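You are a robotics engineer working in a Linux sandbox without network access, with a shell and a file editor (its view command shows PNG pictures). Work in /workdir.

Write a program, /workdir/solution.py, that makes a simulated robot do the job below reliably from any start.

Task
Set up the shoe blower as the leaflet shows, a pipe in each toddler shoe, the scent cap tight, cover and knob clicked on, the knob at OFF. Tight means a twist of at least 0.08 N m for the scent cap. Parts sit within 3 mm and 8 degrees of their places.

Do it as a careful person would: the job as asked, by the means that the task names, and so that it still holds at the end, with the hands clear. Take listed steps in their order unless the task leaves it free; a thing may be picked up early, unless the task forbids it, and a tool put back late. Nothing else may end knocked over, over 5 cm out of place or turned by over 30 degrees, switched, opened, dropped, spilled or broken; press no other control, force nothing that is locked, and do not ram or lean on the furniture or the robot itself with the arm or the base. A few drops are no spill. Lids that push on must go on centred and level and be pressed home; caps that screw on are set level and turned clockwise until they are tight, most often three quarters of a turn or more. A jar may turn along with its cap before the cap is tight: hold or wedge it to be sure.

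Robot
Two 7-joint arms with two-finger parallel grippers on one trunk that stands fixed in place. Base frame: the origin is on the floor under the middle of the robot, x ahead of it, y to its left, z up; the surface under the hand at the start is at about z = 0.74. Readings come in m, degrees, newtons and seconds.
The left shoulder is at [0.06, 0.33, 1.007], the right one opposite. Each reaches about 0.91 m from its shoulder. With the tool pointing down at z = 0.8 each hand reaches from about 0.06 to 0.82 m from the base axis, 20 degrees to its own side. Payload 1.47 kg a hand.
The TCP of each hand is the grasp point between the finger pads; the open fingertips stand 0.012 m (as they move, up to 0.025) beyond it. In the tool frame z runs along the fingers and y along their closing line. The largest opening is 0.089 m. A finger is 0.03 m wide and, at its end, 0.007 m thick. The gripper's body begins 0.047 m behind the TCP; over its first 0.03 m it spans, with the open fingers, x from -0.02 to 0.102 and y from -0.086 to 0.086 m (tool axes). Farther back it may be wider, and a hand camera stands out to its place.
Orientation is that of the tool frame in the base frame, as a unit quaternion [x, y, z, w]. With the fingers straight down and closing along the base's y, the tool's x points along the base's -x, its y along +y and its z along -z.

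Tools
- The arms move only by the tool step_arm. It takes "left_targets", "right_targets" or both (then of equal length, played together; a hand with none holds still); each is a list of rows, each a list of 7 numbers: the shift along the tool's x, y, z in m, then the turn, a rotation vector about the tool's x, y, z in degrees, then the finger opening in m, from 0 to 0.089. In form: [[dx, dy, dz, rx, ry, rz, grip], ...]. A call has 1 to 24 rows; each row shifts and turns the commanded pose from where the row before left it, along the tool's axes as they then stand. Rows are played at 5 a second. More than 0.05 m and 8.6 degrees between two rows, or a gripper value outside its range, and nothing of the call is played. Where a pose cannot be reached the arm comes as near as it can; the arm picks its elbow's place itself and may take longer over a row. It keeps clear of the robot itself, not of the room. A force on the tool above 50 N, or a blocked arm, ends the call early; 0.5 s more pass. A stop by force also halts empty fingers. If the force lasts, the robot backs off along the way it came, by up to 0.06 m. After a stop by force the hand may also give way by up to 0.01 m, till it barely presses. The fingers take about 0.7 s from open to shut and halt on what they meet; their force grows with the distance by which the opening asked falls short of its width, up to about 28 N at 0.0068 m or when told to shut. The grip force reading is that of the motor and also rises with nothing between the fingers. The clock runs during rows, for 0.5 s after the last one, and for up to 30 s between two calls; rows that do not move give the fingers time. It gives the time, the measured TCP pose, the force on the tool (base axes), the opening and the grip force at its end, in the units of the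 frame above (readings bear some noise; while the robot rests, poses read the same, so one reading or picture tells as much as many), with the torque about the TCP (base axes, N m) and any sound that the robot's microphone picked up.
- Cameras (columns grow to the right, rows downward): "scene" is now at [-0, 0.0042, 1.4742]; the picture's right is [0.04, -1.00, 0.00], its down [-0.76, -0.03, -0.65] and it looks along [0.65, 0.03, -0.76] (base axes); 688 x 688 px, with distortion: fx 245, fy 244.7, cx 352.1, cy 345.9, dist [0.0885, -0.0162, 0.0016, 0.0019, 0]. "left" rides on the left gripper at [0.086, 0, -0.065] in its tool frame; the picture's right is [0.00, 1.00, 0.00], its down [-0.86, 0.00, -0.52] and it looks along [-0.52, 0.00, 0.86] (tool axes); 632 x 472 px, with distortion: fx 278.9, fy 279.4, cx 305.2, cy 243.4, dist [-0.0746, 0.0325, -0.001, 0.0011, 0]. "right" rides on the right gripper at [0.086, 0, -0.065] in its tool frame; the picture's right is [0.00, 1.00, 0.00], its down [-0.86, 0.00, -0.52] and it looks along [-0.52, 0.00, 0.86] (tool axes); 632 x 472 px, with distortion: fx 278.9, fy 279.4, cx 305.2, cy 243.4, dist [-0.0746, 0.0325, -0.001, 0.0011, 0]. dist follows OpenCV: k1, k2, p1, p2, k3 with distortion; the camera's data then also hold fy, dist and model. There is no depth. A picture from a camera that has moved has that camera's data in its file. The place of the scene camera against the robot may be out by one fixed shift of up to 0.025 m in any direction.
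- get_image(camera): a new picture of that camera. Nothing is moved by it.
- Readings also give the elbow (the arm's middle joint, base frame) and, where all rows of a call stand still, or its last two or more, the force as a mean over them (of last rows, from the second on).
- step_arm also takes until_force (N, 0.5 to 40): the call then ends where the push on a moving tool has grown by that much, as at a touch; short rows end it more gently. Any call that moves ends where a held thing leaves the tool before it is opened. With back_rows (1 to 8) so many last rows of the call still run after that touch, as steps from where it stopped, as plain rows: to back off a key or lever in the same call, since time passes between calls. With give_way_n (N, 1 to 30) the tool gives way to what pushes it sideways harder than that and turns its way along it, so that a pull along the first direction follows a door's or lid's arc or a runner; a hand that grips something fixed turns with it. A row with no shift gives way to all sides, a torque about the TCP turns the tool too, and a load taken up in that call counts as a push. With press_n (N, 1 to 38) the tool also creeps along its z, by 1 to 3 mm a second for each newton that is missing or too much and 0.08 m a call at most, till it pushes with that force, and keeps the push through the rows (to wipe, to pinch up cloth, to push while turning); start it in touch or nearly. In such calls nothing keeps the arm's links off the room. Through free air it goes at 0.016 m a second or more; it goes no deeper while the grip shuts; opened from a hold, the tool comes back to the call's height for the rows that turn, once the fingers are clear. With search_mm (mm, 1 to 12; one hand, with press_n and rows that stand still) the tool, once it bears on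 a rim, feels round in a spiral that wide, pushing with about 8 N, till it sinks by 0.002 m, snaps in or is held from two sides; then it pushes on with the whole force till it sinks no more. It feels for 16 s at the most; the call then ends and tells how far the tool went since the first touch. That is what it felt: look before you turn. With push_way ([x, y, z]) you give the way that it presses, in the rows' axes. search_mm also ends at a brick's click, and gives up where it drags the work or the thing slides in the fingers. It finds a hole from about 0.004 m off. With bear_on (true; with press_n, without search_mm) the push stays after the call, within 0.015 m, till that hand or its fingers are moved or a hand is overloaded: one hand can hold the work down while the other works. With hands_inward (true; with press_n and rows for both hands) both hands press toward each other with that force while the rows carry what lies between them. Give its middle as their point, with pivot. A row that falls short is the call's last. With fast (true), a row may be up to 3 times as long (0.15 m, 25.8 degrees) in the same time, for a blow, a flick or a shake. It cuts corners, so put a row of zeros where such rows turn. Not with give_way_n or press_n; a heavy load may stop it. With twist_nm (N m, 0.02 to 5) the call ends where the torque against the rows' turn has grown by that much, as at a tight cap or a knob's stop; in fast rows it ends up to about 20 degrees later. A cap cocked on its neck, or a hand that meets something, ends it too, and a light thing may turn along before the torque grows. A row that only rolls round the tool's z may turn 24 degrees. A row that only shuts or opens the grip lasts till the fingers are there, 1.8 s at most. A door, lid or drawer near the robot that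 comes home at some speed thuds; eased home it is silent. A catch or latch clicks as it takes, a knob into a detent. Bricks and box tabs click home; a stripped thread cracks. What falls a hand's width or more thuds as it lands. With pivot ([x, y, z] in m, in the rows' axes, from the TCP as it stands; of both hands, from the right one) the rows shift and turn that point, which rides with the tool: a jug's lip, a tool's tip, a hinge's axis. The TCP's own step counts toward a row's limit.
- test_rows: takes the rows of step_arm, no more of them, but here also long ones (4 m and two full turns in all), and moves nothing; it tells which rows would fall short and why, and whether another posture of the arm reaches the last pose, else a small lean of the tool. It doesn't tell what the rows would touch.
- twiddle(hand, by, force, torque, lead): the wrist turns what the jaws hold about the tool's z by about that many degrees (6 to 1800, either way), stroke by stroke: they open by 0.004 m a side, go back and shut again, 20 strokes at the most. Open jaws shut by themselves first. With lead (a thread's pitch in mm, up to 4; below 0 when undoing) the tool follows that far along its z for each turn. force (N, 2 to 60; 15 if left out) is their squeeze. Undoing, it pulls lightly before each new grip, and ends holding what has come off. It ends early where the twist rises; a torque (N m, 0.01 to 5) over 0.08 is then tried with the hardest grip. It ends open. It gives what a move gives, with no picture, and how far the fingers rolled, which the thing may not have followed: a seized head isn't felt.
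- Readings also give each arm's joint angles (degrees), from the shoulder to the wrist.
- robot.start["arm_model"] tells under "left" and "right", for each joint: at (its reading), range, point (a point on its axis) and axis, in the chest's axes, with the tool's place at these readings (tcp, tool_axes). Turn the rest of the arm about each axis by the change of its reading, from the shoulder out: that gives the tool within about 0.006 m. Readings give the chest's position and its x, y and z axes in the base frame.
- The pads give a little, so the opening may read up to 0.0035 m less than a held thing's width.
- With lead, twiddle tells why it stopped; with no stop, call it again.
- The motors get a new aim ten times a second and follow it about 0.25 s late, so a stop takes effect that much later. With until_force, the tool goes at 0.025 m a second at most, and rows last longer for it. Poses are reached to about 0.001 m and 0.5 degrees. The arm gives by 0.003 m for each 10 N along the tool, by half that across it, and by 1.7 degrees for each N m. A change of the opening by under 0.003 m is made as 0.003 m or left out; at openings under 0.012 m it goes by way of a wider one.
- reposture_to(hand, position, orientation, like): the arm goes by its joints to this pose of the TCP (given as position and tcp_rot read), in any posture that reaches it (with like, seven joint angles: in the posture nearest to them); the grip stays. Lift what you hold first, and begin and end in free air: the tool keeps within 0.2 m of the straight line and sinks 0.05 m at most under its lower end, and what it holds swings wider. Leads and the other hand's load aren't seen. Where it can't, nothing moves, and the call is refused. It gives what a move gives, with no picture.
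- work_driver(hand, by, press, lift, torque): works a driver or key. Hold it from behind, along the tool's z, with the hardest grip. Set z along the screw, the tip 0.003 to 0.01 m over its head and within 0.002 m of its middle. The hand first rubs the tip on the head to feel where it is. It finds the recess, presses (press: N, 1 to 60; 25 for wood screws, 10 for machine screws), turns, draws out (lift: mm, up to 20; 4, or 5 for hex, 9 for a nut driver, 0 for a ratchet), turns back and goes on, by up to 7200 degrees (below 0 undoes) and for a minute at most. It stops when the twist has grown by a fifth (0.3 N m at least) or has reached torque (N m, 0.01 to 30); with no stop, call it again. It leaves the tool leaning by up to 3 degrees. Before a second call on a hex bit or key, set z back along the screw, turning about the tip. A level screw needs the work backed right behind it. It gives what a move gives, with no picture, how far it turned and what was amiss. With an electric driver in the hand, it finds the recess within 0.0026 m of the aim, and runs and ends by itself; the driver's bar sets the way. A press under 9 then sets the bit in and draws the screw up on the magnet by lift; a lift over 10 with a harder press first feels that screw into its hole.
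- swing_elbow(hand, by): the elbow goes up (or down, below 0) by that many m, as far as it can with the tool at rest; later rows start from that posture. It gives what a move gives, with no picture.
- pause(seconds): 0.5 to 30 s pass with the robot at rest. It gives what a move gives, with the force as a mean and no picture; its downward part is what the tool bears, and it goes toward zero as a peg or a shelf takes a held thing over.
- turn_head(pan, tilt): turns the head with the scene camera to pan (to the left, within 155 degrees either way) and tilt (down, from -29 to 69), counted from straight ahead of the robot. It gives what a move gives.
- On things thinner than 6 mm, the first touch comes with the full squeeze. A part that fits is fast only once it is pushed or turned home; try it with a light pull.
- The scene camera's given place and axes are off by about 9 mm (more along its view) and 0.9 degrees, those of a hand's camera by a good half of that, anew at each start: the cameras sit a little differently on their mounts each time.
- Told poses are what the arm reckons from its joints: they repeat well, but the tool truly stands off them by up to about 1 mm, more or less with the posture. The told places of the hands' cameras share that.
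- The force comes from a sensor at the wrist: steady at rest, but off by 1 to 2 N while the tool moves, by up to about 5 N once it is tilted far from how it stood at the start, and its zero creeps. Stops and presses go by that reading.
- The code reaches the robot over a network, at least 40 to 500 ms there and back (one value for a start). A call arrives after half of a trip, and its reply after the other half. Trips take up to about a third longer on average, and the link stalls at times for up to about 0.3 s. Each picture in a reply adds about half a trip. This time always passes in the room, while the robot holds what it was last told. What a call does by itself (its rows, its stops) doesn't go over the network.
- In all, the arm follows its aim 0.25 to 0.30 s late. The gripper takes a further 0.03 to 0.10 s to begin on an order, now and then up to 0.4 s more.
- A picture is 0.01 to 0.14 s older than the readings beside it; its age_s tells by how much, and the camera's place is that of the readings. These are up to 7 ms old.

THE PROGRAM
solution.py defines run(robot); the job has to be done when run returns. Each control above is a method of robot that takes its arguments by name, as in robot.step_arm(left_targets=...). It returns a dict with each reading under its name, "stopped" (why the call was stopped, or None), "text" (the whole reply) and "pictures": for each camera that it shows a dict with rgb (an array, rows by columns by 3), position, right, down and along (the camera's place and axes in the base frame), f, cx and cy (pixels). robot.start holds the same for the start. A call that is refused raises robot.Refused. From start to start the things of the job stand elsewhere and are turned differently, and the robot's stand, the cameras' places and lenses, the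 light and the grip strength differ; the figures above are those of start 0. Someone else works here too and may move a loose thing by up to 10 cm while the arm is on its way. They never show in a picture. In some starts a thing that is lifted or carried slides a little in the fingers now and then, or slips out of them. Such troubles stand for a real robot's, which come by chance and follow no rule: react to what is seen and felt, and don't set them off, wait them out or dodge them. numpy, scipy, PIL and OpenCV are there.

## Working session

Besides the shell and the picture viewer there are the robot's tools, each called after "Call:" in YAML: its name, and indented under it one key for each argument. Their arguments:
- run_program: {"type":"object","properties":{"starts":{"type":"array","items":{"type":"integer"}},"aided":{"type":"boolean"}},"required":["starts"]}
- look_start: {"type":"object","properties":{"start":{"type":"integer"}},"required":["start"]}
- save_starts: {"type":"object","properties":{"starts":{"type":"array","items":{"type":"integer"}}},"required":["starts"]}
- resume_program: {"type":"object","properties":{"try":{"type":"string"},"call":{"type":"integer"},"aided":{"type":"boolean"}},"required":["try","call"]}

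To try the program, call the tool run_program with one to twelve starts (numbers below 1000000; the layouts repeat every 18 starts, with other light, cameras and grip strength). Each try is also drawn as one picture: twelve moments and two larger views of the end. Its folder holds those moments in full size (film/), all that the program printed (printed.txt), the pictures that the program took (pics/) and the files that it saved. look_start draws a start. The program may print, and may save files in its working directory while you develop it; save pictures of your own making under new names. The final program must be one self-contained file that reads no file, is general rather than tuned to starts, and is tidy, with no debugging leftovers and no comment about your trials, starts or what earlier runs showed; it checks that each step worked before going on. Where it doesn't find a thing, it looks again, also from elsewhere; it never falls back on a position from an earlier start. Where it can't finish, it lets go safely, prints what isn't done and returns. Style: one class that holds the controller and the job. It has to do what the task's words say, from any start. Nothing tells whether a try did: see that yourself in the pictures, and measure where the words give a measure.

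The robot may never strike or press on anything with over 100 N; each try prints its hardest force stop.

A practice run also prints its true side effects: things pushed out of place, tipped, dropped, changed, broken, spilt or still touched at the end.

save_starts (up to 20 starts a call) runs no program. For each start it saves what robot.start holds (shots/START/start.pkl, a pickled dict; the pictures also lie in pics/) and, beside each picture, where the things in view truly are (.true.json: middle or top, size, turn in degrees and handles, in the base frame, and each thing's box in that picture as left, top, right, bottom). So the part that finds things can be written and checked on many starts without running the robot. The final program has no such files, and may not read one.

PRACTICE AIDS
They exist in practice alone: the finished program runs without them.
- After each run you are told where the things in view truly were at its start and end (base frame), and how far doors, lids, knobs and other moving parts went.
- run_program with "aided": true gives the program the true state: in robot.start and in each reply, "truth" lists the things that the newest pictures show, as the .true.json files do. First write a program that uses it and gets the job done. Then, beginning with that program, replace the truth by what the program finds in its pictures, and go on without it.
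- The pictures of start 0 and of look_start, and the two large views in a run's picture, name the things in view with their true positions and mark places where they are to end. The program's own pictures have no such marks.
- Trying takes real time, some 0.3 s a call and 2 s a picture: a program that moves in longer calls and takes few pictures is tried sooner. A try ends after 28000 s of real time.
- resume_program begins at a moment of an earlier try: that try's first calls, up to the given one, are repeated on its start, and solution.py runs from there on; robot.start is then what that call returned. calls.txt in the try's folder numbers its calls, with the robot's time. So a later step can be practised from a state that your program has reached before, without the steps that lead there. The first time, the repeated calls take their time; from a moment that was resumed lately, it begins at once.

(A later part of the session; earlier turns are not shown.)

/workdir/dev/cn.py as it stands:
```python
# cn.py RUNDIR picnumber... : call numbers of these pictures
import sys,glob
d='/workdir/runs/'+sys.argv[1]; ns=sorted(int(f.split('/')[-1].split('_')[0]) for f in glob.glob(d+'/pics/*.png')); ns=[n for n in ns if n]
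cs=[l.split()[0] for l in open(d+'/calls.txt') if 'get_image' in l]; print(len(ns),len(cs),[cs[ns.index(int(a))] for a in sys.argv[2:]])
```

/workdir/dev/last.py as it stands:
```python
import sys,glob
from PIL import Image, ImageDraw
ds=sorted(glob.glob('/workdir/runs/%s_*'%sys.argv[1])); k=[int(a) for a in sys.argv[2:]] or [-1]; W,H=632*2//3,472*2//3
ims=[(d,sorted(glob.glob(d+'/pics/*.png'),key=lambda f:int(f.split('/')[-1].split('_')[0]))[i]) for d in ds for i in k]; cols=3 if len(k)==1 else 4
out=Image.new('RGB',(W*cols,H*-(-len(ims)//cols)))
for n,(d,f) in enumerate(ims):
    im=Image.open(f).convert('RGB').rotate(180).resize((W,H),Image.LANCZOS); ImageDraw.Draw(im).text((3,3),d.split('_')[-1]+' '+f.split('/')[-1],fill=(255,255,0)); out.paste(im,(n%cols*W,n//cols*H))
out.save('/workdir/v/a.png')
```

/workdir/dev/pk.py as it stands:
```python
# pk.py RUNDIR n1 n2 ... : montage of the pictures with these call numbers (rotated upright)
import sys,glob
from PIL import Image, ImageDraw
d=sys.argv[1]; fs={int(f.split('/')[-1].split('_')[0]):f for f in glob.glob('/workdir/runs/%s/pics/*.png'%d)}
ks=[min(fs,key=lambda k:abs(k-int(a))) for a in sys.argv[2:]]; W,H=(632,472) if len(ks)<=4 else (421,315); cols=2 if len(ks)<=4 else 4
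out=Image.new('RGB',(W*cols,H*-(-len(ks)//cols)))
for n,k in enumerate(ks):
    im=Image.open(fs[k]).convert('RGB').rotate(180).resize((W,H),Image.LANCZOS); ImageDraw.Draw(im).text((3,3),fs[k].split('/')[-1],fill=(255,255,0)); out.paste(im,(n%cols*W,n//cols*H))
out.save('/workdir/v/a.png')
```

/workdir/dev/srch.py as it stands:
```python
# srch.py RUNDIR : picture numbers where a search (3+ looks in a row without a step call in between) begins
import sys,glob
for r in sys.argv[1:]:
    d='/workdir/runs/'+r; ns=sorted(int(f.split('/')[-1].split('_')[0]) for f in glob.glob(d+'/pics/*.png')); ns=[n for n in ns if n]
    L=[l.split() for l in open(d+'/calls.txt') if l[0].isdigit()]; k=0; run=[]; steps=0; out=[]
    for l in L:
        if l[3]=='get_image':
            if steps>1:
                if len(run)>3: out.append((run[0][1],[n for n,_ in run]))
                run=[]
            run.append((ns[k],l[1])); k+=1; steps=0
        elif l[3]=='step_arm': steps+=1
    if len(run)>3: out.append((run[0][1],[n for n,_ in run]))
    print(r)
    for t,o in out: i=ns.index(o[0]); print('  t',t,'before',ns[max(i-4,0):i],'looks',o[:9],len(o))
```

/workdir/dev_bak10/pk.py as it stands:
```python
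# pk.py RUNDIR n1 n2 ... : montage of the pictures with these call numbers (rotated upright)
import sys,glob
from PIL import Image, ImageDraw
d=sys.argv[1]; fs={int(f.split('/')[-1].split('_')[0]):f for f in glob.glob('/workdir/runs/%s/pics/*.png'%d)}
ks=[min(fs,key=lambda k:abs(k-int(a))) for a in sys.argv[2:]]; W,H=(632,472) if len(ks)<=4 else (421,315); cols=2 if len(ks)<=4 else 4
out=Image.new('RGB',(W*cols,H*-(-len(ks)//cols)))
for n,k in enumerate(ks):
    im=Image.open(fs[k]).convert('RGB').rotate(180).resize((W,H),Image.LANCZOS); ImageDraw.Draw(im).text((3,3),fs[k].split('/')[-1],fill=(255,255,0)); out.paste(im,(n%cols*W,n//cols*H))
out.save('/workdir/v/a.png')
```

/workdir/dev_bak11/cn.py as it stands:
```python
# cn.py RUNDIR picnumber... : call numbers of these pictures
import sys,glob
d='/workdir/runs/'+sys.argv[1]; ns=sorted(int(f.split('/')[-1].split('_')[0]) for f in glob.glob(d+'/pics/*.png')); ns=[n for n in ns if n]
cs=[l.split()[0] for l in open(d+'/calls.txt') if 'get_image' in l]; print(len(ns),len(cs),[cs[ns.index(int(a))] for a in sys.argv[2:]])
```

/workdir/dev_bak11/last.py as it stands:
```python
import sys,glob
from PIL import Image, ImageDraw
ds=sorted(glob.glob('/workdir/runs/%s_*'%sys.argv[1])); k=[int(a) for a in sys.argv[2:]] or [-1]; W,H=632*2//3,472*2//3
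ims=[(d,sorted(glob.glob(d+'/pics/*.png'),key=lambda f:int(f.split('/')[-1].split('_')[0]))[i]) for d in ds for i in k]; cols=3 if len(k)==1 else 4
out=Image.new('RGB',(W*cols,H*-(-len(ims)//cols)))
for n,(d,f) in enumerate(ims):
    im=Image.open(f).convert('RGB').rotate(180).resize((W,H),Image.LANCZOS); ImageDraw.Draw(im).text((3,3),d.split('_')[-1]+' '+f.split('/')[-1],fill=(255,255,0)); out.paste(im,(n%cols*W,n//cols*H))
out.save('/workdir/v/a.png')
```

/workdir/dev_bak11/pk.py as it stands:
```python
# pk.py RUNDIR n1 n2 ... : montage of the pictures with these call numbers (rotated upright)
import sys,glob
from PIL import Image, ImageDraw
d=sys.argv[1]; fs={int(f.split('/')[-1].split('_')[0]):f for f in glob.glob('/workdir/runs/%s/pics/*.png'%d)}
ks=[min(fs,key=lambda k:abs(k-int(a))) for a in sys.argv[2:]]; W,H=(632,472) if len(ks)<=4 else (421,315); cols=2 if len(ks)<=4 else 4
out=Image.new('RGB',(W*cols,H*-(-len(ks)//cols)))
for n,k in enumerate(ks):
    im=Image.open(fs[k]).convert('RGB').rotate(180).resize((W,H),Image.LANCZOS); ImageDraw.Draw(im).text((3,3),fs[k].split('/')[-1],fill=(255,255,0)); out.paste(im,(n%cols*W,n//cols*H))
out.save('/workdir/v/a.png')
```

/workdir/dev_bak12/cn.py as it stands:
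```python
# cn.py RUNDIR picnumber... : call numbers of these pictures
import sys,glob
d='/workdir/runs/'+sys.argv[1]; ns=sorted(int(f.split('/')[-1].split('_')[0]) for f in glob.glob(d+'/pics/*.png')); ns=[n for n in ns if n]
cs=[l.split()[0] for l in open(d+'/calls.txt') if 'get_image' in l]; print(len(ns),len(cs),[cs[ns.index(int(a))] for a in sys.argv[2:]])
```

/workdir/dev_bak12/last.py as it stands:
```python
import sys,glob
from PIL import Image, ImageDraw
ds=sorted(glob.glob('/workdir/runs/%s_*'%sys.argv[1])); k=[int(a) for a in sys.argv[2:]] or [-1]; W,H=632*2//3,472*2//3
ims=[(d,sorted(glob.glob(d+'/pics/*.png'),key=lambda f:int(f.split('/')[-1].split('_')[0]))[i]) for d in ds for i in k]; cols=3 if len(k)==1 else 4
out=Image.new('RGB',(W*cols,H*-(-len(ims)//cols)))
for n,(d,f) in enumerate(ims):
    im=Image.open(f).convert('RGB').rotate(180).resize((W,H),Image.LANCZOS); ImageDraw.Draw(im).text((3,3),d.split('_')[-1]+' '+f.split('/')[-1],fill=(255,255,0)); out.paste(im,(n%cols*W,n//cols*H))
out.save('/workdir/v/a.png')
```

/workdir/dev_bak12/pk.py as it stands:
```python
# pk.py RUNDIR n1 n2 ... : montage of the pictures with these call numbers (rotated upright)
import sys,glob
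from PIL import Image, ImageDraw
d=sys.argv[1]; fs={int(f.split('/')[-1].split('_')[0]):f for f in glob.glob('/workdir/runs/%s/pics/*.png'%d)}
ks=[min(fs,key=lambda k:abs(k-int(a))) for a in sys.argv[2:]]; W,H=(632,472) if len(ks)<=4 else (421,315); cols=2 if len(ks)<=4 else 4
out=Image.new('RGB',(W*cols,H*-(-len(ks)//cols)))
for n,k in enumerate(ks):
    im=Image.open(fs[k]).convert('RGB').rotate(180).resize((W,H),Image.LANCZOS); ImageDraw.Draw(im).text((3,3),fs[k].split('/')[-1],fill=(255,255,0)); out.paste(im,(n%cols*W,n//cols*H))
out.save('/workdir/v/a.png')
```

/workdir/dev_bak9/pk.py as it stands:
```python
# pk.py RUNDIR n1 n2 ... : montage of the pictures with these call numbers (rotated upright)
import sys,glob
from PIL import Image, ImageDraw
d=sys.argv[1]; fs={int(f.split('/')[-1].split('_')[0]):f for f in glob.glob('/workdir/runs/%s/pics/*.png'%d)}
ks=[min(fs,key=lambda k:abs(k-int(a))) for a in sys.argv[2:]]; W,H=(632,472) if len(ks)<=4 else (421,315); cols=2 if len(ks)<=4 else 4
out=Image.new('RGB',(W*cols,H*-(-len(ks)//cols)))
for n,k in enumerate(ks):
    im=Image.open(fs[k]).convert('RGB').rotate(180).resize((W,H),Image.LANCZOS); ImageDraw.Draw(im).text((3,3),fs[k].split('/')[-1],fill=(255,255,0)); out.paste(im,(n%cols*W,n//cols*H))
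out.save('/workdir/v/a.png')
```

```bash
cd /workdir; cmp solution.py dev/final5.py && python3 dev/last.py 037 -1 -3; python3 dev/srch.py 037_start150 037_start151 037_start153
```

```text
037_start150
  t 8.0 before [] looks [5, 9, 12, 16, 22, 26, 30, 34] 8
  t 1235.8 before [861, 873, 880, 886] looks [906, 909, 912, 915] 4
  t 1378.8 before [971, 982, 988, 995] looks [1000, 1004, 1007, 1010, 1014, 1017, 1020, 1023] 8
  t 1681.4 before [1198, 1204, 1214, 1220] looks [1234, 1237, 1242, 1249, 1256, 1263, 1270, 1277, 1282] 9
037_start151
  t 6.7 before [] looks [5, 8, 12, 16, 22, 26, 30, 34] 8
  t 764.4 before [539, 546, 556, 560] looks [573, 576, 580, 583, 586] 5
  t 879.9 before [630, 634, 646, 650] looks [664, 667, 672, 675, 678] 5
  t 925.3 before [667, 672, 675, 678] looks [687, 690, 693, 696, 700, 703, 706, 709, 712] 41
  t 1790.5 before [1270, 1274, 1286, 1291] looks [1307, 1310, 1315, 1322, 1328, 1335, 1342, 1349, 1354] 9
037_start153
  t 6.6 before [] looks [5, 8, 12, 16, 22, 26, 30, 34] 8
  t 282.1 before [172, 181, 186, 194] looks [201, 205, 208, 211] 4
  t 387.6 before [242, 264, 267, 274] looks [279, 283, 287, 290] 4
  t 1392.8 before [1025, 1031, 1036, 1042] looks [1051, 1054, 1058, 1063, 1067, 1070, 1073, 1076] 8
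  t 1700.2 before [1244, 1250, 1261, 1266] looks [1282, 1285, 1290, 1297, 1304, 1313, 1320, 1327, 1332] 9
```

View /workdir/v/a.png

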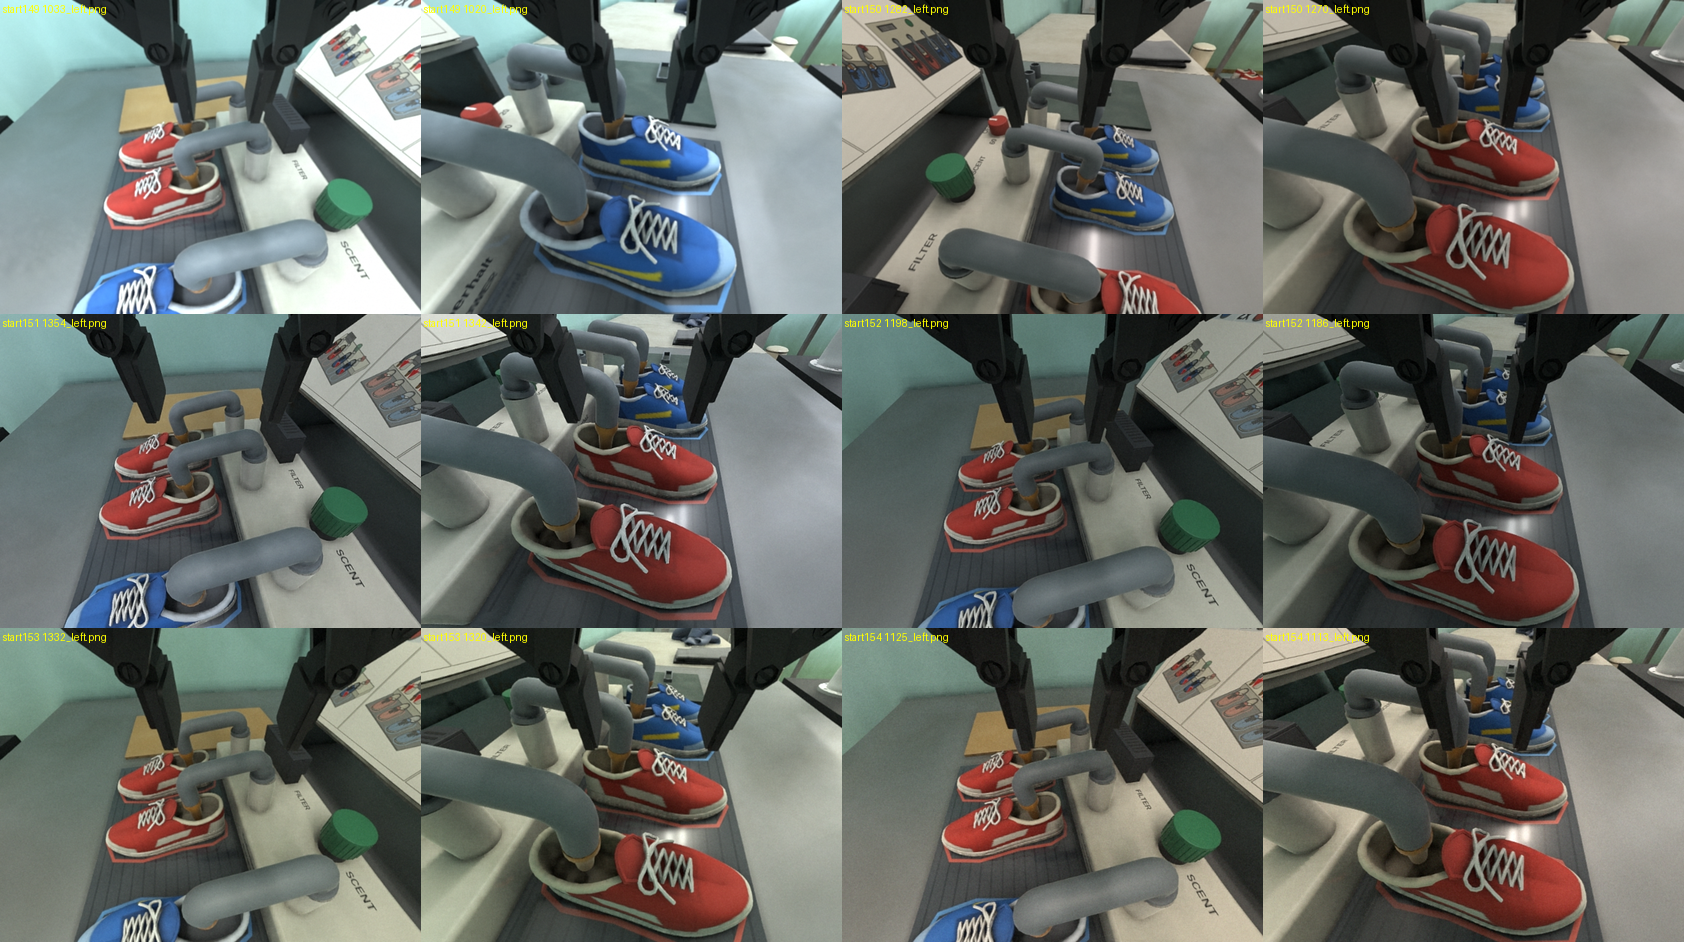

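```bash
cd /workdir && ls runs/037_start151/pics/*.png | xargs -n1 basename | sed 's/.png//;s/_left/l/;s/_right/r/' | sort -n | awk '$1+0>520 && $1+0<900' | tr '\n' ' '; python3 dev/pk.py 037_start151 634 646 650 664 667 672 678 687 690 693 696 700 703 706 709 712; cp v/a.png v/b.png;  python3 dev/pk.py 037_start150 873 880 886 906 909 915 955 971 982 988 995 1000 1004 1007 1020 1023
```

```text
521l 525l 533l 539l 546l 556l 560l 573l 576l 580l 583l 586l 597l 602l 616l 619l 626r 630r 634r 646r 650r 664r 667r 672l 675l 678l 687l 690l 693l 696l 700l 703l 706l 709l 712l 716l 719l 723l 726l 730r 733r 736r 739r 742r 745r 750l 753l 756l 759l 765l 768l 771l 774l 777l 780l 784l 787l 791r 794r 797r 801l 805l 808l 813l 817r 820r 823r 828r 835r 844r 847r 850r 857r 861r 865r 877r 882r 897r 
```

View /workdir/v/b.png

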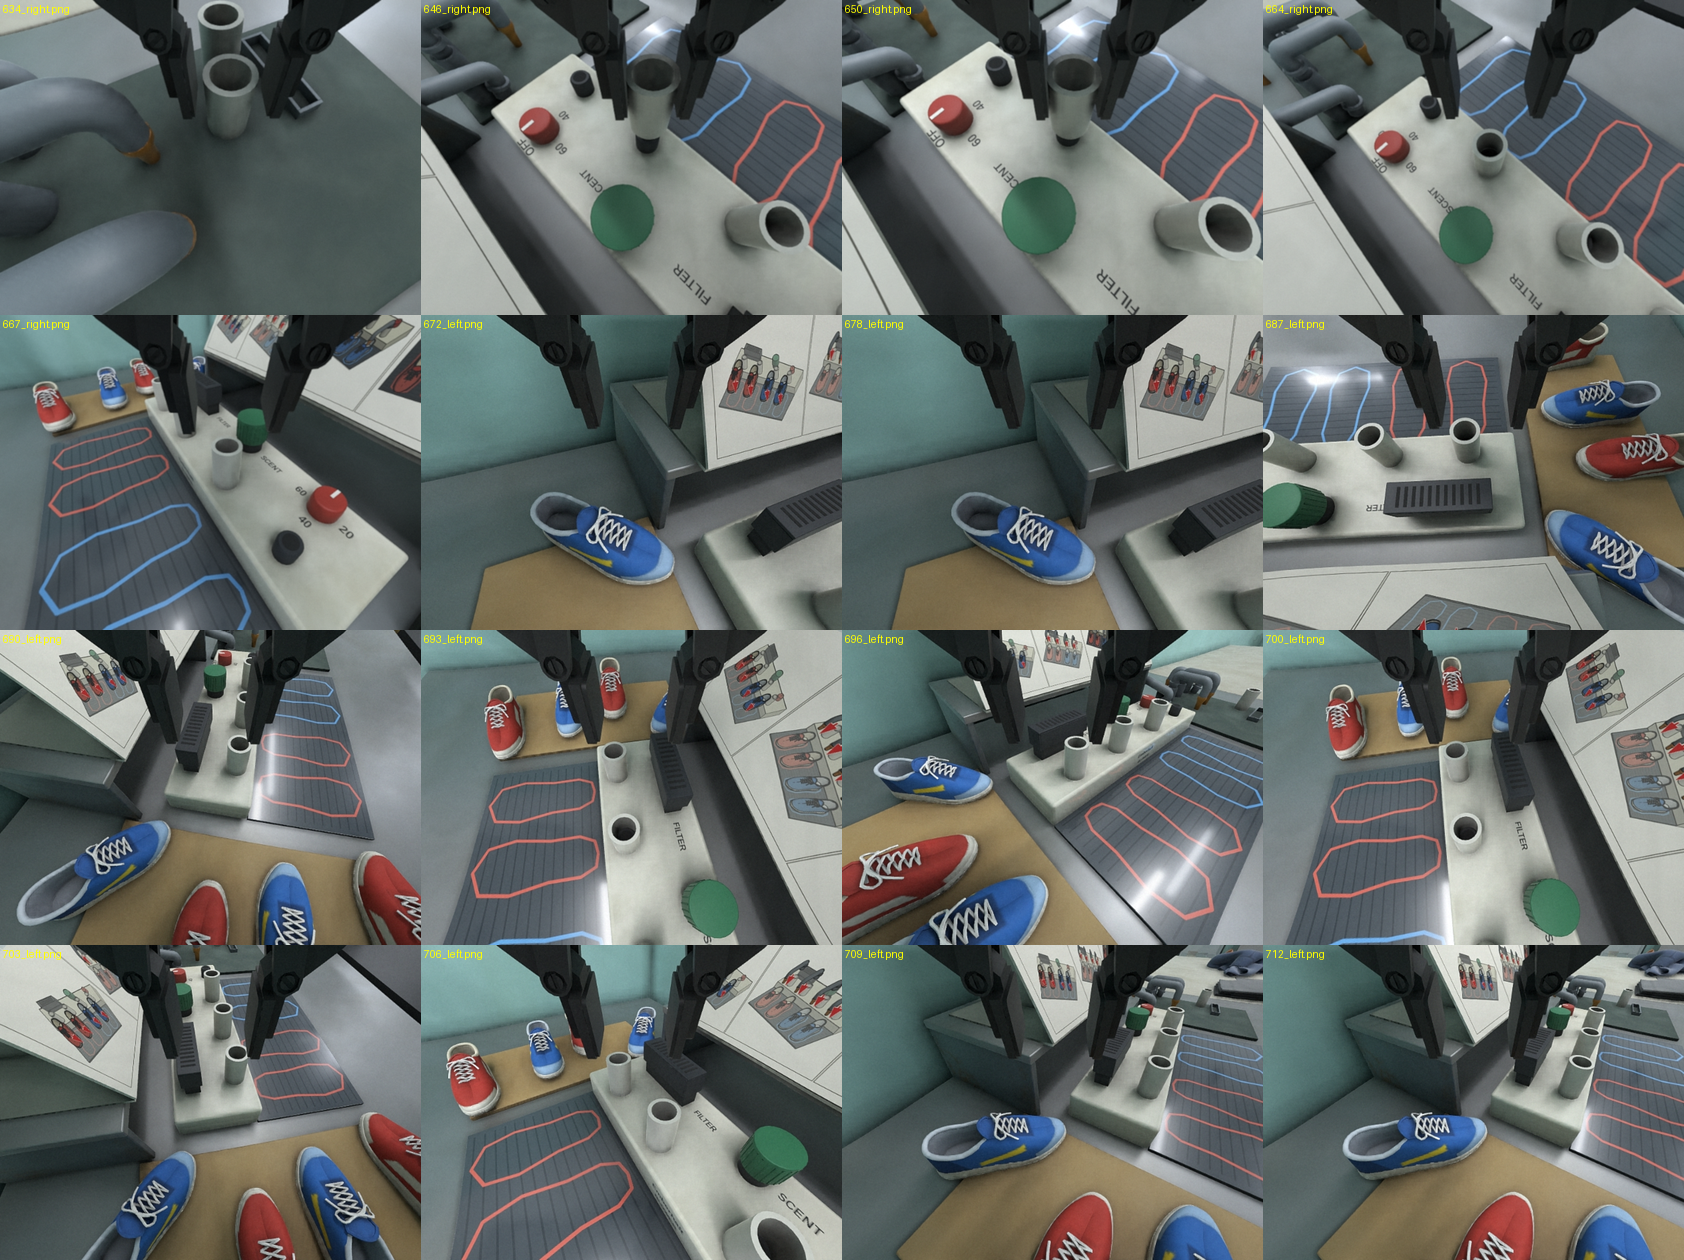

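View /workdir/v/a.png

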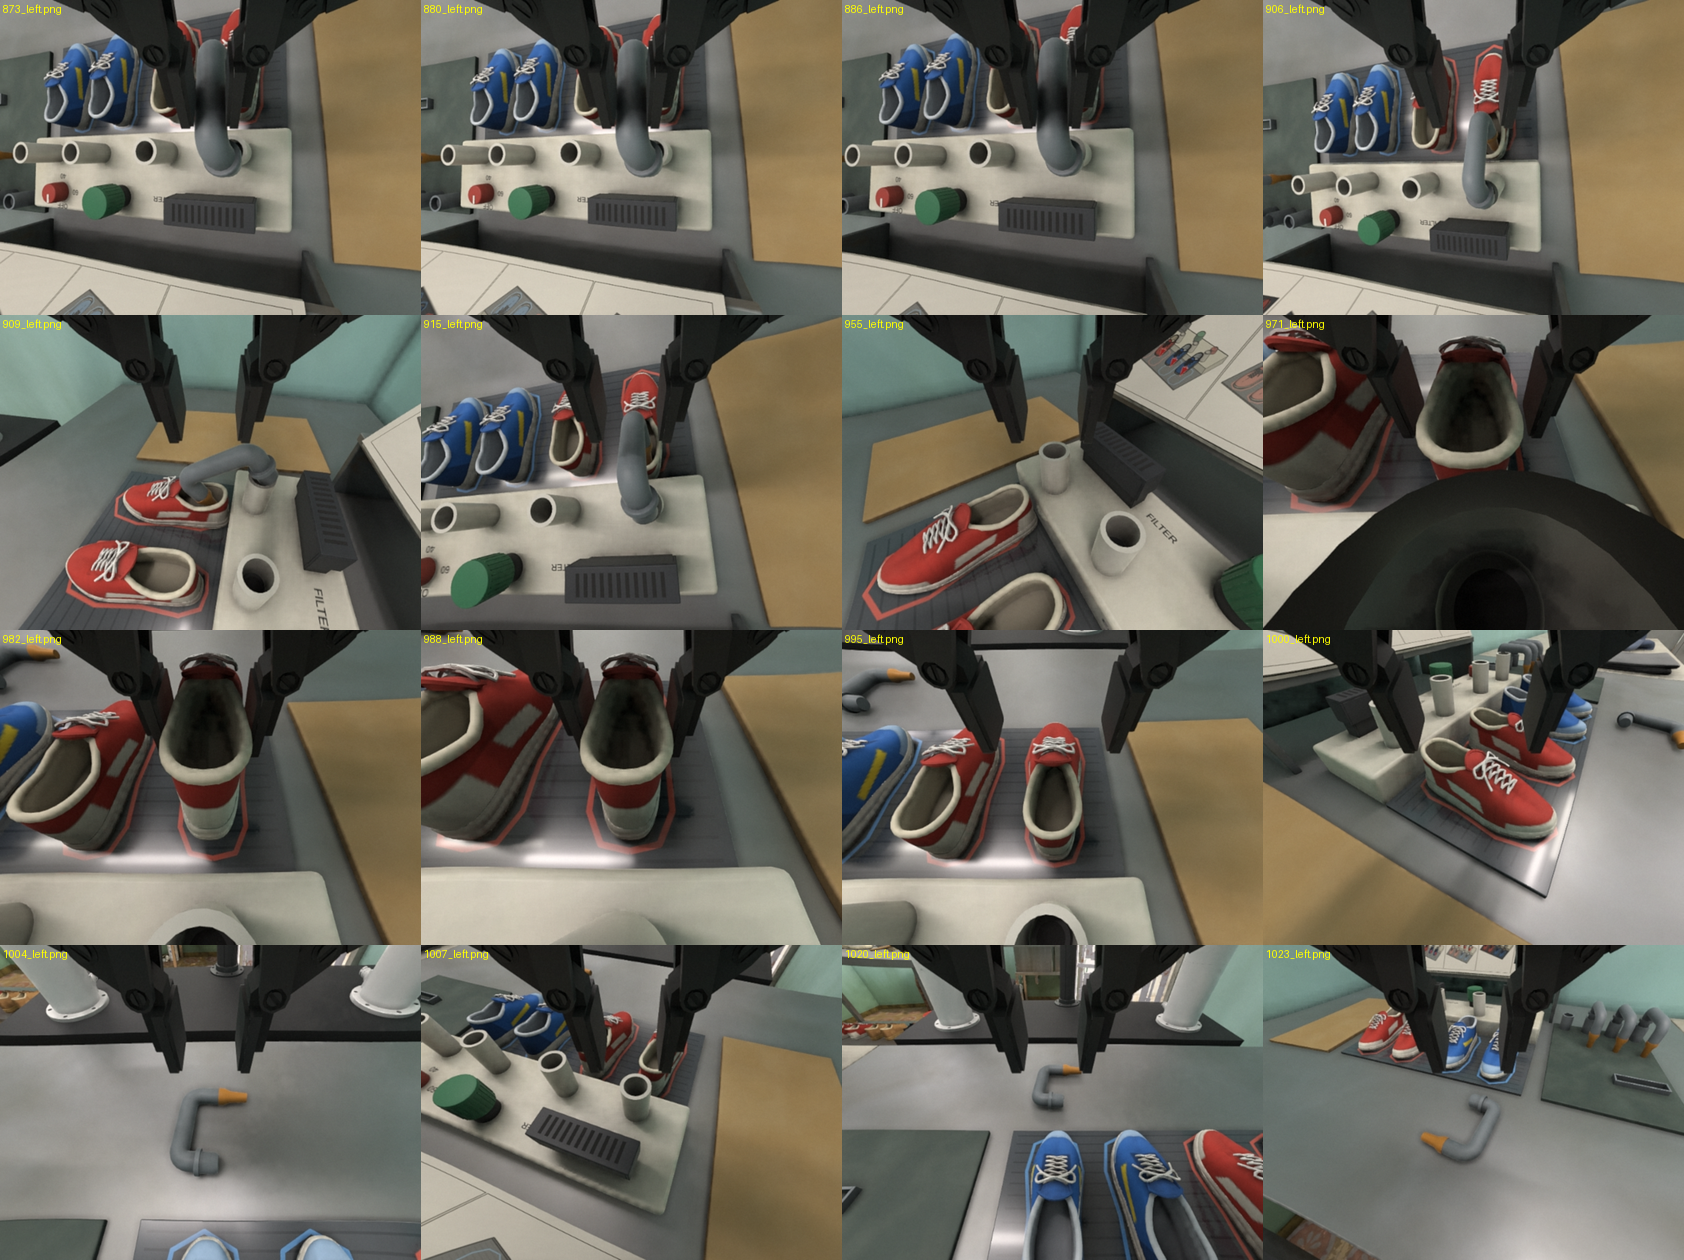

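```bash
cd /workdir && ls runs/037_start150/pics/*.png | xargs -n1 basename | sed 's/.png//;s/_left/l/;s/_right/r/' | sort -n | awk '$1+0>820 && $1+0<960' | tr '\n' ' '; echo; python3 dev/cn.py 037_start150 861 873 880 886 906; python3 dev/pk.py 037_start150 861 873 886 906; ls runs/037_start150; sed -n 820,865p runs/037_start150/calls.txt | tr '\n' ';'
```

```text
824l 828l 832l 836l 842l 846l 852l 857l 861l 873l 880l 886l 906l 909l 912l 915l 920l 930l 933l 952l 955l 959l 
176 176 ['806', '818', '825', '831', '850']
calls.txt
film
film.png
pics
printed.txt
solution.py
820 1192.5 s reposture_to;821 1193.5 s step_arm;822 1194.5 s step_arm;823 1195.4 s step_arm;824 1196.6 s pause;825 1196.8 s get_image;826 1198.0 s step_arm;827 1199.0 s step_arm;828 1200.1 s step_arm;829 1201.1 s step_arm;830 1202.3 s pause;831 1202.5 s get_image;832 1203.7 s step_arm;833 1204.7 s step_arm;834 1205.6 s step_arm;835 1207.5 s step_arm;836 1209.5 s step_arm;837 1216.8 s step_arm;838 1218.8 s step_arm;839 1220.7 s step_arm;840 1222.7 s step_arm;841 1224.7 s step_arm;842 1226.7 s step_arm;843 1228.7 s step_arm;844 1229.6 s step_arm;845 1230.6 s step_arm;846 1231.6 s step_arm;847 1232.8 s step_arm;848 1234.3 s step_arm;849 1235.5 s pause;850 1235.8 s get_image;851 1238.8 s reposture_to;852 1240.0 s pause;853 1240.3 s get_image;854 1243.4 s reposture_to;855 1244.7 s pause;856 1244.9 s get_image;857 1246.2 s step_arm;858 1247.4 s pause;859 1247.7 s get_image;860 1248.9 s step_arm;861 1249.8 s step_arm;862 1252.4 s step_arm;863 1253.6 s pause;864 1253.8 s get_image;865 1255.9 s step_arm;
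```

View /workdir/v/a.png

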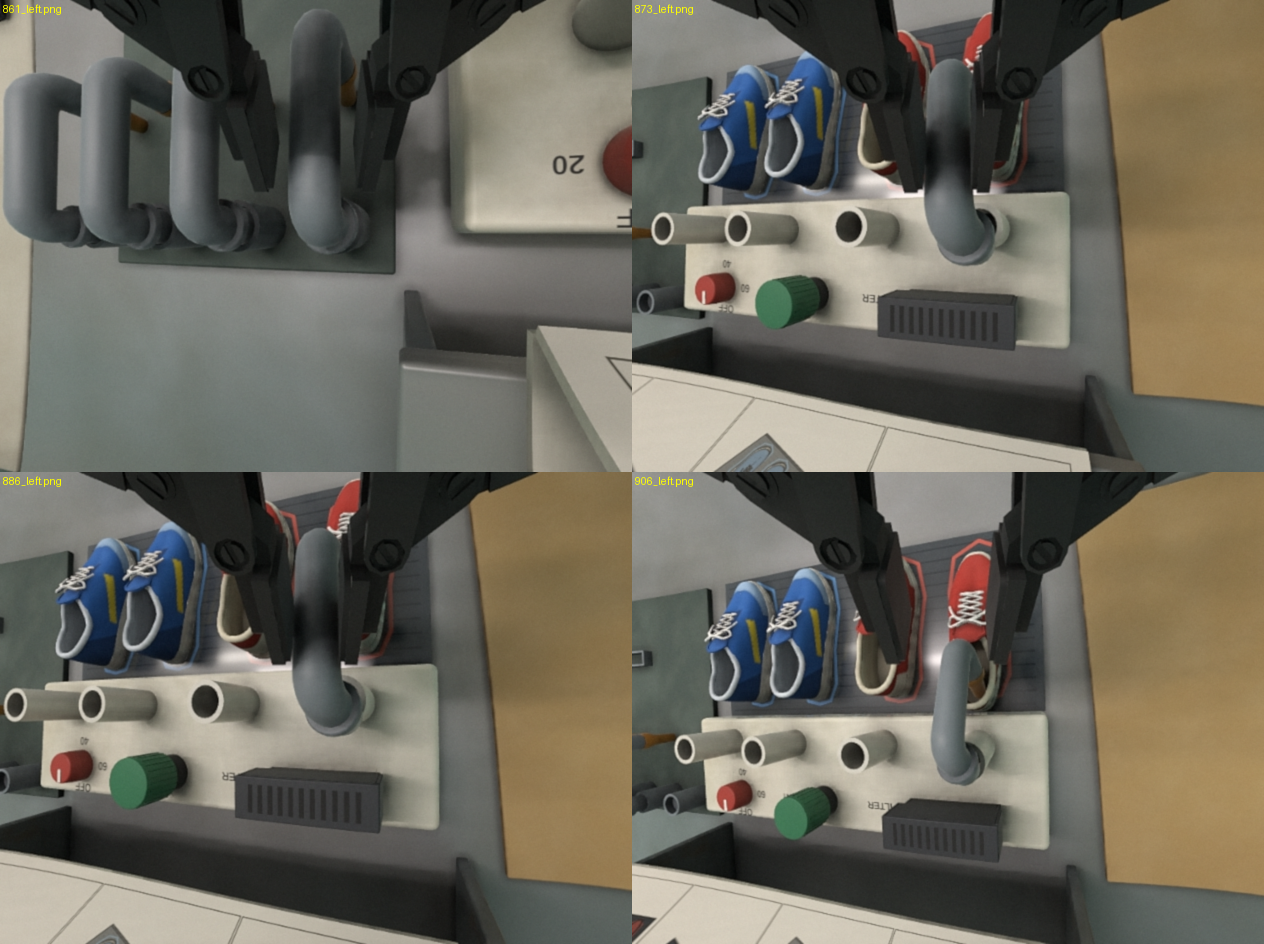

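Call:
run_program:
  starts: [155,156,157,158,159,160]

```text
start 155: the program ran to its end; ended at 1601 s after 1160 calls; force stops 0; side effects: none; picture: runs/038_start155/film.png
truly, at the start (base frame, m): riser tube middle [0.653, -0.205, 0.773], turned -90.0 degrees; air pipe middle [0.759, -0.205, 0.789], turned -90.0 degrees; riser tube middle [0.653, -0.263, 0.773], turned -90.0 degrees; air pipe middle [0.759, -0.263, 0.789], turned -90.0 degrees; riser tube middle [0.653, -0.33, 0.773], turned 107.0 degrees; air pipe middle [0.759, -0.321, 0.789], turned -90.0 degrees; riser tube middle [0.653, -0.379, 0.773], turned -90.0 degrees; air pipe middle [0.804, -0.394, 0.767], turned 130.0 degrees; air filter middle [0.593, -0.342, 0.77], turned -90.0 degrees; scent cartridge middle [0.57, -0.178, 0.769], turned 18.0 degrees; red toddler shoe middle [0.519, 0.386, 0.778], turned 134.0 degrees; red toddler shoe middle [0.731, 0.426, 0.778], turned -90.0 degrees; blue toddler shoe middle [0.641, 0.431, 0.778], turned -91.0 degrees; blue toddler shoe middle [0.821, 0.436, 0.778], turned -83.0 degrees; filter cover middle [0.53, -0.342, 0.762], turned -90.0 degrees; scent cap middle [0.483, -0.221, 0.759], turned 122.0 degrees
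truly, at the end (base frame, m): riser tube middle [0.711, 0.219, 0.811], turned -117.0 degrees; air pipe middle [0.669, 0.014, 0.824], turned -90.0 degrees; riser tube middle [0.711, -0.082, 0.811], turned -80.0 degrees; air pipe middle [0.669, 0.123, 0.825], turned -90.0 degrees; riser tube middle [0.711, 0.014, 0.811], turned 124.0 degrees; air pipe middle [0.669, 0.219, 0.824], turned -90.0 degrees; riser tube middle [0.711, 0.123, 0.811], turned -134.0 degrees; air pipe middle [0.669, -0.082, 0.825], turned -89.0 degrees; red toddler shoe middle [0.589, 0.219, 0.776], turned 180.0 degrees; red toddler shoe middle [0.589, 0.123, 0.776], turned -179.0 degrees; blue toddler shoe middle [0.589, -0.081, 0.776], turned -180.0 degrees; blue toddler shoe middle [0.589, 0.014, 0.776], turned -180.0 degrees; filter cover middle [0.774, 0.193, 0.819], turned -90.0 degrees; scent cap middle [0.774, 0.048, 0.816], turned 35.0 degrees; timer knob middle [0.774, -0.072, 0.796], turned -92.0 degrees; folded grey shorts middle [0.424, -0.728, 0.764], turned -89.0 degrees
The shoe blower is set up.

start 156: the program ran to its end; ended at 1674 s after 1155 calls; force stops 0; side effects: none; picture: runs/038_start156/film.png
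truly, at the start (base frame, m): riser tube middle [0.597, -0.186, 0.773], turned -167.0 degrees; air pipe middle [0.709, -0.204, 0.789], turned -89.0 degrees; riser tube middle [0.603, -0.263, 0.773], turned -90.0 degrees; air pipe middle [0.768, -0.242, 0.769], turned -73.0 degrees; riser tube middle [0.57, -0.323, 0.773], turned -158.0 degrees; air pipe middle [0.709, -0.321, 0.789], turned -90.0 degrees; riser tube middle [0.603, -0.379, 0.773], turned -90.0 degrees; air pipe middle [0.709, -0.379, 0.789], turned -90.0 degrees; air filter middle [0.518, -0.373, 0.77], turned -90.0 degrees; scent cartridge middle [0.54, -0.205, 0.769], turned -90.0 degrees; red toddler shoe middle [0.462, 0.42, 0.778], turned -144.0 degrees; red toddler shoe middle [0.673, 0.498, 0.778], turned 95.0 degrees; blue toddler shoe middle [0.589, 0.417, 0.778], turned -91.0 degrees; blue toddler shoe middle [0.821, 0.455, 0.777], turned 169.0 degrees; filter cover middle [0.48, -0.342, 0.762], turned -90.0 degrees; scent cap middle [0.457, -0.214, 0.763], turned -143.0 degrees
truly, at the end (base frame, m): riser tube middle [0.661, 0.218, 0.811], turned 174.0 degrees; air pipe middle [0.619, 0.014, 0.825], turned -91.0 degrees; riser tube middle [0.661, 0.123, 0.811], turned -166.0 degrees; air pipe middle [0.619, -0.081, 0.825], turned -92.0 degrees; riser tube middle [0.661, 0.013, 0.811], turned -168.0 degrees; air pipe middle [0.619, 0.123, 0.825], turned -90.0 degrees; riser tube middle [0.661, -0.082, 0.811], turned 137.0 degrees; air pipe middle [0.618, 0.218, 0.824], turned -90.0 degrees; red toddler shoe middle [0.539, 0.218, 0.776], turned -180.0 degrees; red toddler shoe middle [0.539, 0.123, 0.776], turned -180.0 degrees; blue toddler shoe middle [0.54, -0.082, 0.776],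 turned -179.0 degrees; blue toddler shoe middle [0.54, 0.014, 0.776], turned 180.0 degrees; filter cover middle [0.724, 0.193, 0.819], turned -90.0 degrees; scent cap middle [0.724, 0.048, 0.816], turned 168.0 degrees; timer knob middle [0.724, -0.072, 0.796], turned -88.0 degrees; draining board middle [0.634, 0.415, 0.744], turned -88.0 degrees
The shoe blower is set up.

start 157: the program ran to its end; ended at 1614 s after 1088 calls; force stops 0; side effects: none; picture: runs/038_start157/film.png
truly, at the start (base frame, m): riser tube middle [0.603, -0.155, 0.773], turned -90.0 degrees; air pipe middle [0.742, -0.116, 0.77], turned -59.0 degrees; riser tube middle [0.603, -0.213, 0.773], turned -90.0 degrees; air pipe middle [0.709, -0.213, 0.789], turned -90.0 degrees; riser tube middle [0.603, -0.271, 0.773], turned -90.0 degrees; air pipe middle [0.709, -0.271, 0.789], turned -90.0 degrees; riser tube middle [0.603, -0.329, 0.773], turned -90.0 degrees; air pipe middle [0.668, -0.354, 0.757], turned 68.0 degrees; air filter middle [0.543, -0.292, 0.77], turned -90.0 degrees; scent cartridge middle [0.517, -0.156, 0.769], turned -167.0 degrees; red toddler shoe middle [0.447, 0.455, 0.778], turned -106.0 degrees; red toddler shoe middle [0.665, 0.47, 0.778], turned -93.0 degrees; blue toddler shoe middle [0.576, 0.48, 0.778], turned -94.0 degrees; blue toddler shoe middle [0.8, 0.484, 0.778], turned 8.0 degrees; filter cover middle [0.36, -0.284, 0.754], turned -19.0 degrees; scent cap middle [0.451, -0.18, 0.763], turned 64.0 degrees
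truly, at the end (base frame, m): riser tube middle [0.661, 0.268, 0.811], turned -126.0 degrees; air pipe middle [0.619, 0.064, 0.824], turned -91.0 degrees; riser tube middle [0.661, 0.173, 0.811], turned -86.0 degrees; air pipe middle [0.619, 0.173, 0.824], turned -89.0 degrees; riser tube middle [0.661, -0.032, 0.811], turned -174.0 degrees; air pipe middle [0.619, 0.268, 0.824], turned -89.0 degrees; riser tube middle [0.661, 0.063, 0.811], turned -119.0 degrees; air pipe middle [0.619, -0.031, 0.825], turned -90.0 degrees; red toddler shoe middle [0.539, 0.268, 0.776], turned 180.0 degrees; red toddler shoe middle [0.538, 0.174, 0.776], turned -180.0 degrees; blue toddler shoe middle [0.54, -0.032, 0.776], turned -180.0 degrees; blue toddler shoe middle [0.54, 0.064, 0.776], turned 180.0 degrees; filter cover middle [0.724, 0.243, 0.819], turned -90.0 degrees; scent cap middle [0.724, 0.098, 0.816], turned -43.0 degrees; timer knob middle [0.724, -0.022, 0.796], turned -90.0 degrees; folded grey shorts middle [0.374, -0.678, 0.764], turned -89.0 degrees
red shoe: it slipped out of the fingers
The shoe blower is set up.

start 158: the program ran to its end; ended at 1610 s after 1297 calls; force stops 0; side effects: none; picture: runs/038_start158/film.png
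truly, at the start (base frame, m): riser tube middle [0.603, -0.205, 0.773], turned -90.0 degrees; air pipe middle [0.709, -0.205, 0.789], turned -90.0 degrees; riser tube middle [0.603, -0.263, 0.773], turned -90.0 degrees; air pipe middle [0.709, -0.263, 0.789], turned -90.0 degrees; riser tube middle [0.603, -0.321, 0.773], turned -90.0 degrees; air pipe middle [0.709, -0.321, 0.789], turned -90.0 degrees; riser tube middle [0.603, -0.379, 0.773], turned -90.0 degrees; air pipe middle [0.776, -0.405, 0.753], turned 77.0 degrees; air filter middle [0.543, -0.342, 0.77], turned -90.0 degrees; scent cartridge middle [0.514, -0.153, 0.756], turned 128.0 degrees; red toddler shoe middle [0.458, 0.414, 0.778], turned 10.0 degrees; red toddler shoe middle [0.675, 0.402, 0.778], turned -92.0 degrees; blue toddler shoe middle [0.585, 0.41, 0.778], turned -93.0 degrees; blue toddler shoe middle [0.798, 0.422, 0.778], turned -3.0 degrees; filter cover middle [0.352, -0.35, 0.754], turned -140.0 degrees; scent cap middle [0.455, -0.204, 0.763], turned 82.0 degrees
truly, at the end (base frame, m): riser tube middle [0.661, 0.218, 0.811], turned -120.0 degrees; air pipe middle [0.619, 0.013, 0.824], turned -90.0 degrees; riser tube middle [0.661, 0.013, 0.811], turned -66.0 degrees; air pipe middle [0.619, 0.123, 0.825], turned -90.0 degrees; riser tube middle [0.661, -0.082, 0.811], turned -118.0 degrees; air pipe middle [0.619, 0.218, 0.824], turned -90.0 degrees; riser tube middle [0.661, 0.123, 0.811], turned -140.0 degrees; air pipe middle [0.619, -0.081, 0.824], turned -91.0 degrees; red toddler shoe middle [0.539, 0.218, 0.776], turned -180.0 degrees; red toddler shoe middle [0.539, 0.123, 0.776], turned -180.0 degrees; blue toddler shoe middle [0.538, -0.082, 0.776], turned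 -179.0 degrees; blue toddler shoe middle [0.539, 0.013, 0.776], turned -180.0 degrees; filter cover middle [0.724, 0.193, 0.819], turned -90.0 degrees; scent cap middle [0.724, 0.048, 0.816], turned 25.0 degrees; timer knob middle [0.724, -0.072, 0.796], turned -91.0 degrees; draining board middle [0.63, 0.406, 0.744], turned -90.0 degrees
red shoe: it slipped out of the fingers
The shoe blower is set up.

start 159: the program ran to its end; ended at 1785 s after 1193 calls; force stops 0; side effects: none; picture: runs/038_start159/film.png
truly, at the start (base frame, m): riser tube middle [0.603, -0.205, 0.773], turned -90.0 degrees; air pipe middle [0.709, -0.205, 0.789], turned -90.0 degrees; riser tube middle [0.603, -0.263, 0.773], turned -90.0 degrees; air pipe middle [0.709, -0.263, 0.789], turned -90.0 degrees; riser tube middle [0.603, -0.321, 0.773], turned -90.0 degrees; air pipe middle [0.709, -0.321, 0.789], turned -90.0 degrees; riser tube middle [0.509, -0.384, 0.773], turned 76.0 degrees; air pipe middle [0.747, -0.453, 0.754], turned 37.0 degrees; air filter middle [0.563, -0.362, 0.77], turned -90.0 degrees; scent cartridge middle [0.54, -0.205, 0.769], turned -90.0 degrees; red toddler shoe middle [0.495, 0.402, 0.778], turned -86.0 degrees; red toddler shoe middle [0.675, 0.402, 0.778], turned -92.0 degrees; blue toddler shoe middle [0.585, 0.41, 0.778], turned -93.0 degrees; blue toddler shoe middle [0.799, 0.475, 0.778], turned -145.0 degrees; filter cover middle [0.44, -0.321, 0.761], turned 115.0 degrees; scent cap middle [0.483, -0.222, 0.763], turned -156.0 degrees
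truly, at the end (base frame, m): riser tube middle [0.661, 0.218, 0.811], turned -125.0 degrees; air pipe middle [0.619, 0.012, 0.824], turned -88.0 degrees; riser tube middle [0.661, 0.013, 0.811], turned -62.0 degrees; air pipe middle [0.619, 0.123, 0.825], turned -90.0 degrees; riser tube middle [0.661, -0.082, 0.811], turned -72.0 degrees; air pipe middle [0.619, 0.218, 0.824], turned -90.0 degrees; riser tube middle [0.661, 0.123, 0.811], turned 14.0 degrees; air pipe middle [0.619, -0.082, 0.825], turned -90.0 degrees; red toddler shoe middle [0.539, 0.218, 0.776], turned 180.0 degrees; red toddler shoe middle [0.54, 0.123, 0.776], turned 180.0 degrees; blue toddler shoe middle [0.539, -0.082, 0.776], turned 180.0 degrees; blue toddler shoe middle [0.539, 0.013, 0.776], turned 180.0 degrees; filter cover middle [0.724, 0.193, 0.819], turned 90.0 degrees; scent cap middle [0.724, 0.048, 0.816], turned 137.0 degrees; timer knob middle [0.724, -0.072, 0.796], turned -93.0 degrees; draining board middle [0.63, 0.406, 0.744], turned -90.0 degrees
The shoe blower is set up.

start 160: the program ran to its end; ended at 1751 s after 1206 calls; force stops 0; side effects: none; picture: runs/038_start160/film.png
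truly, at the start (base frame, m): riser tube middle [0.603, -0.205, 0.773], turned -90.0 degrees; air pipe middle [0.709, -0.205, 0.789], turned -90.0 degrees; riser tube middle [0.603, -0.263, 0.773], turned -90.0 degrees; air pipe middle [0.709, -0.263, 0.789], turned -90.0 degrees; riser tube middle [0.595, -0.326, 0.773], turned -30.0 degrees; air pipe middle [0.709, -0.321, 0.789], turned -90.0 degrees; riser tube middle [0.603, -0.379, 0.773], turned -90.0 degrees; air pipe middle [0.709, -0.379, 0.789], turned -90.0 degrees; air filter middle [0.543, -0.342, 0.77], turned -90.0 degrees; scent cartridge middle [0.539, -0.186, 0.769], turned -67.0 degrees; red toddler shoe middle [0.502, 0.409, 0.778], turned -85.0 degrees; red toddler shoe middle [0.682, 0.412, 0.778], turned -91.0 degrees; blue toddler shoe middle [0.592, 0.418, 0.778], turned -92.0 degrees; blue toddler shoe middle [0.798, 0.417, 0.778], turned 77.0 degrees; filter cover middle [0.48, -0.342, 0.762], turned -90.0 degrees; scent cap middle [0.473, -0.211, 0.763], turned -74.0 degrees
truly, at the end (base frame, m): riser tube middle [0.661, 0.218, 0.811], turned -126.0 degrees; air pipe middle [0.619, -0.083, 0.825], turned -89.0 degrees; riser tube middle [0.661, -0.082, 0.811], turned 10.0 degrees; air pipe middle [0.619, 0.013, 0.824], turned -91.0 degrees; riser tube middle [0.661, 0.123, 0.811], turned -69.0 degrees; air pipe middle [0.619, 0.124, 0.825], turned -92.0 degrees; riser tube middle [0.661, 0.013, 0.811], turned -61.0 degrees; air pipe middle [0.619, 0.218, 0.824], turned -90.0 degrees; red toddler shoe middle [0.539, 0.218, 0.776], turned 180.0 degrees; red toddler shoe middle [0.539, 0.123, 0.776], turned -180.0 degrees; blue toddler shoe middle [0.539, -0.082, 0.776], turned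 -180.0 degrees; blue toddler shoe middle [0.539, 0.014, 0.776], turned 179.0 degrees; filter cover middle [0.724, 0.193, 0.819], turned -90.0 degrees; scent cap middle [0.724, 0.048, 0.816], turned 63.0 degrees; timer knob middle [0.724, -0.072, 0.796], turned -88.0 degrees; draining board middle [0.637, 0.415, 0.744], turned -89.0 degrees
cap: it isn't where it was
red shoe: it slipped out of the fingers
The shoe blower is set up.
```

```bash
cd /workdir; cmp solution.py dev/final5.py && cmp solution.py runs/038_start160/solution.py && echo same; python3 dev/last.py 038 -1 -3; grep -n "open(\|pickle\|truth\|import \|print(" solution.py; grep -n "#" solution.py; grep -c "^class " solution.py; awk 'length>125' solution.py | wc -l
```

```text
same
2:import re
3:from contextlib import suppress
4:from itertools import islice, product
5:from types import SimpleNamespace as Record
7:import cv2
8:import numpy as np
9:from scipy.ndimage import gaussian_filter, maximum_filter
10:from scipy.spatial import cKDTree
11:from scipy.spatial.transform import Rotation
464:def imprint(view, mesh, pose, screens):
1633:        carry.edges = imprint(self.snap(hand), thing.kind.mesh, thing.pose, self.screens(thing))
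1971:                print(f"{seat.kind.name}: {trouble}")
1990:            print(f"Stopped: {trouble}")
1997:        print("Not done: " + ", ".join(missing) if missing else "The shoe blower is set up.")
19:# ---------------------------------------------------------------- poses (4 x 4 matrices)
102:# ---------------------------------------------------------------- the arms
158:# ---------------------------------------------------------------- shapes (given in mm, kept in m)
161:# For each paint, against the blower's cream: log red/green, log blue/green, their play, the least and most log light.
268:# ---------------------------------------------------------------- pictures
271:# Doubts in a pose: three shifts and three turns.
666:# ---------------------------------------------------------------- the blower and its parts
873:# ---------------------------------------------------------------- grasps
963:# ---------------------------------------------------------------- room to move
1110:# ---------------------------------------------------------------- the job
1115:# Camera places (x, y, height, heading, pitch) and the zones that they show, all counted from the blower.
1180:    # ------------------------------------------------------------ moving
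1321:    # ------------------------------------------------------------ looking
1546:    # ------------------------------------------------------------ carrying
1797:    # ------------------------------------------------------------ finishing a part
1902:    # ------------------------------------------------------------ the order of work
1
0
```

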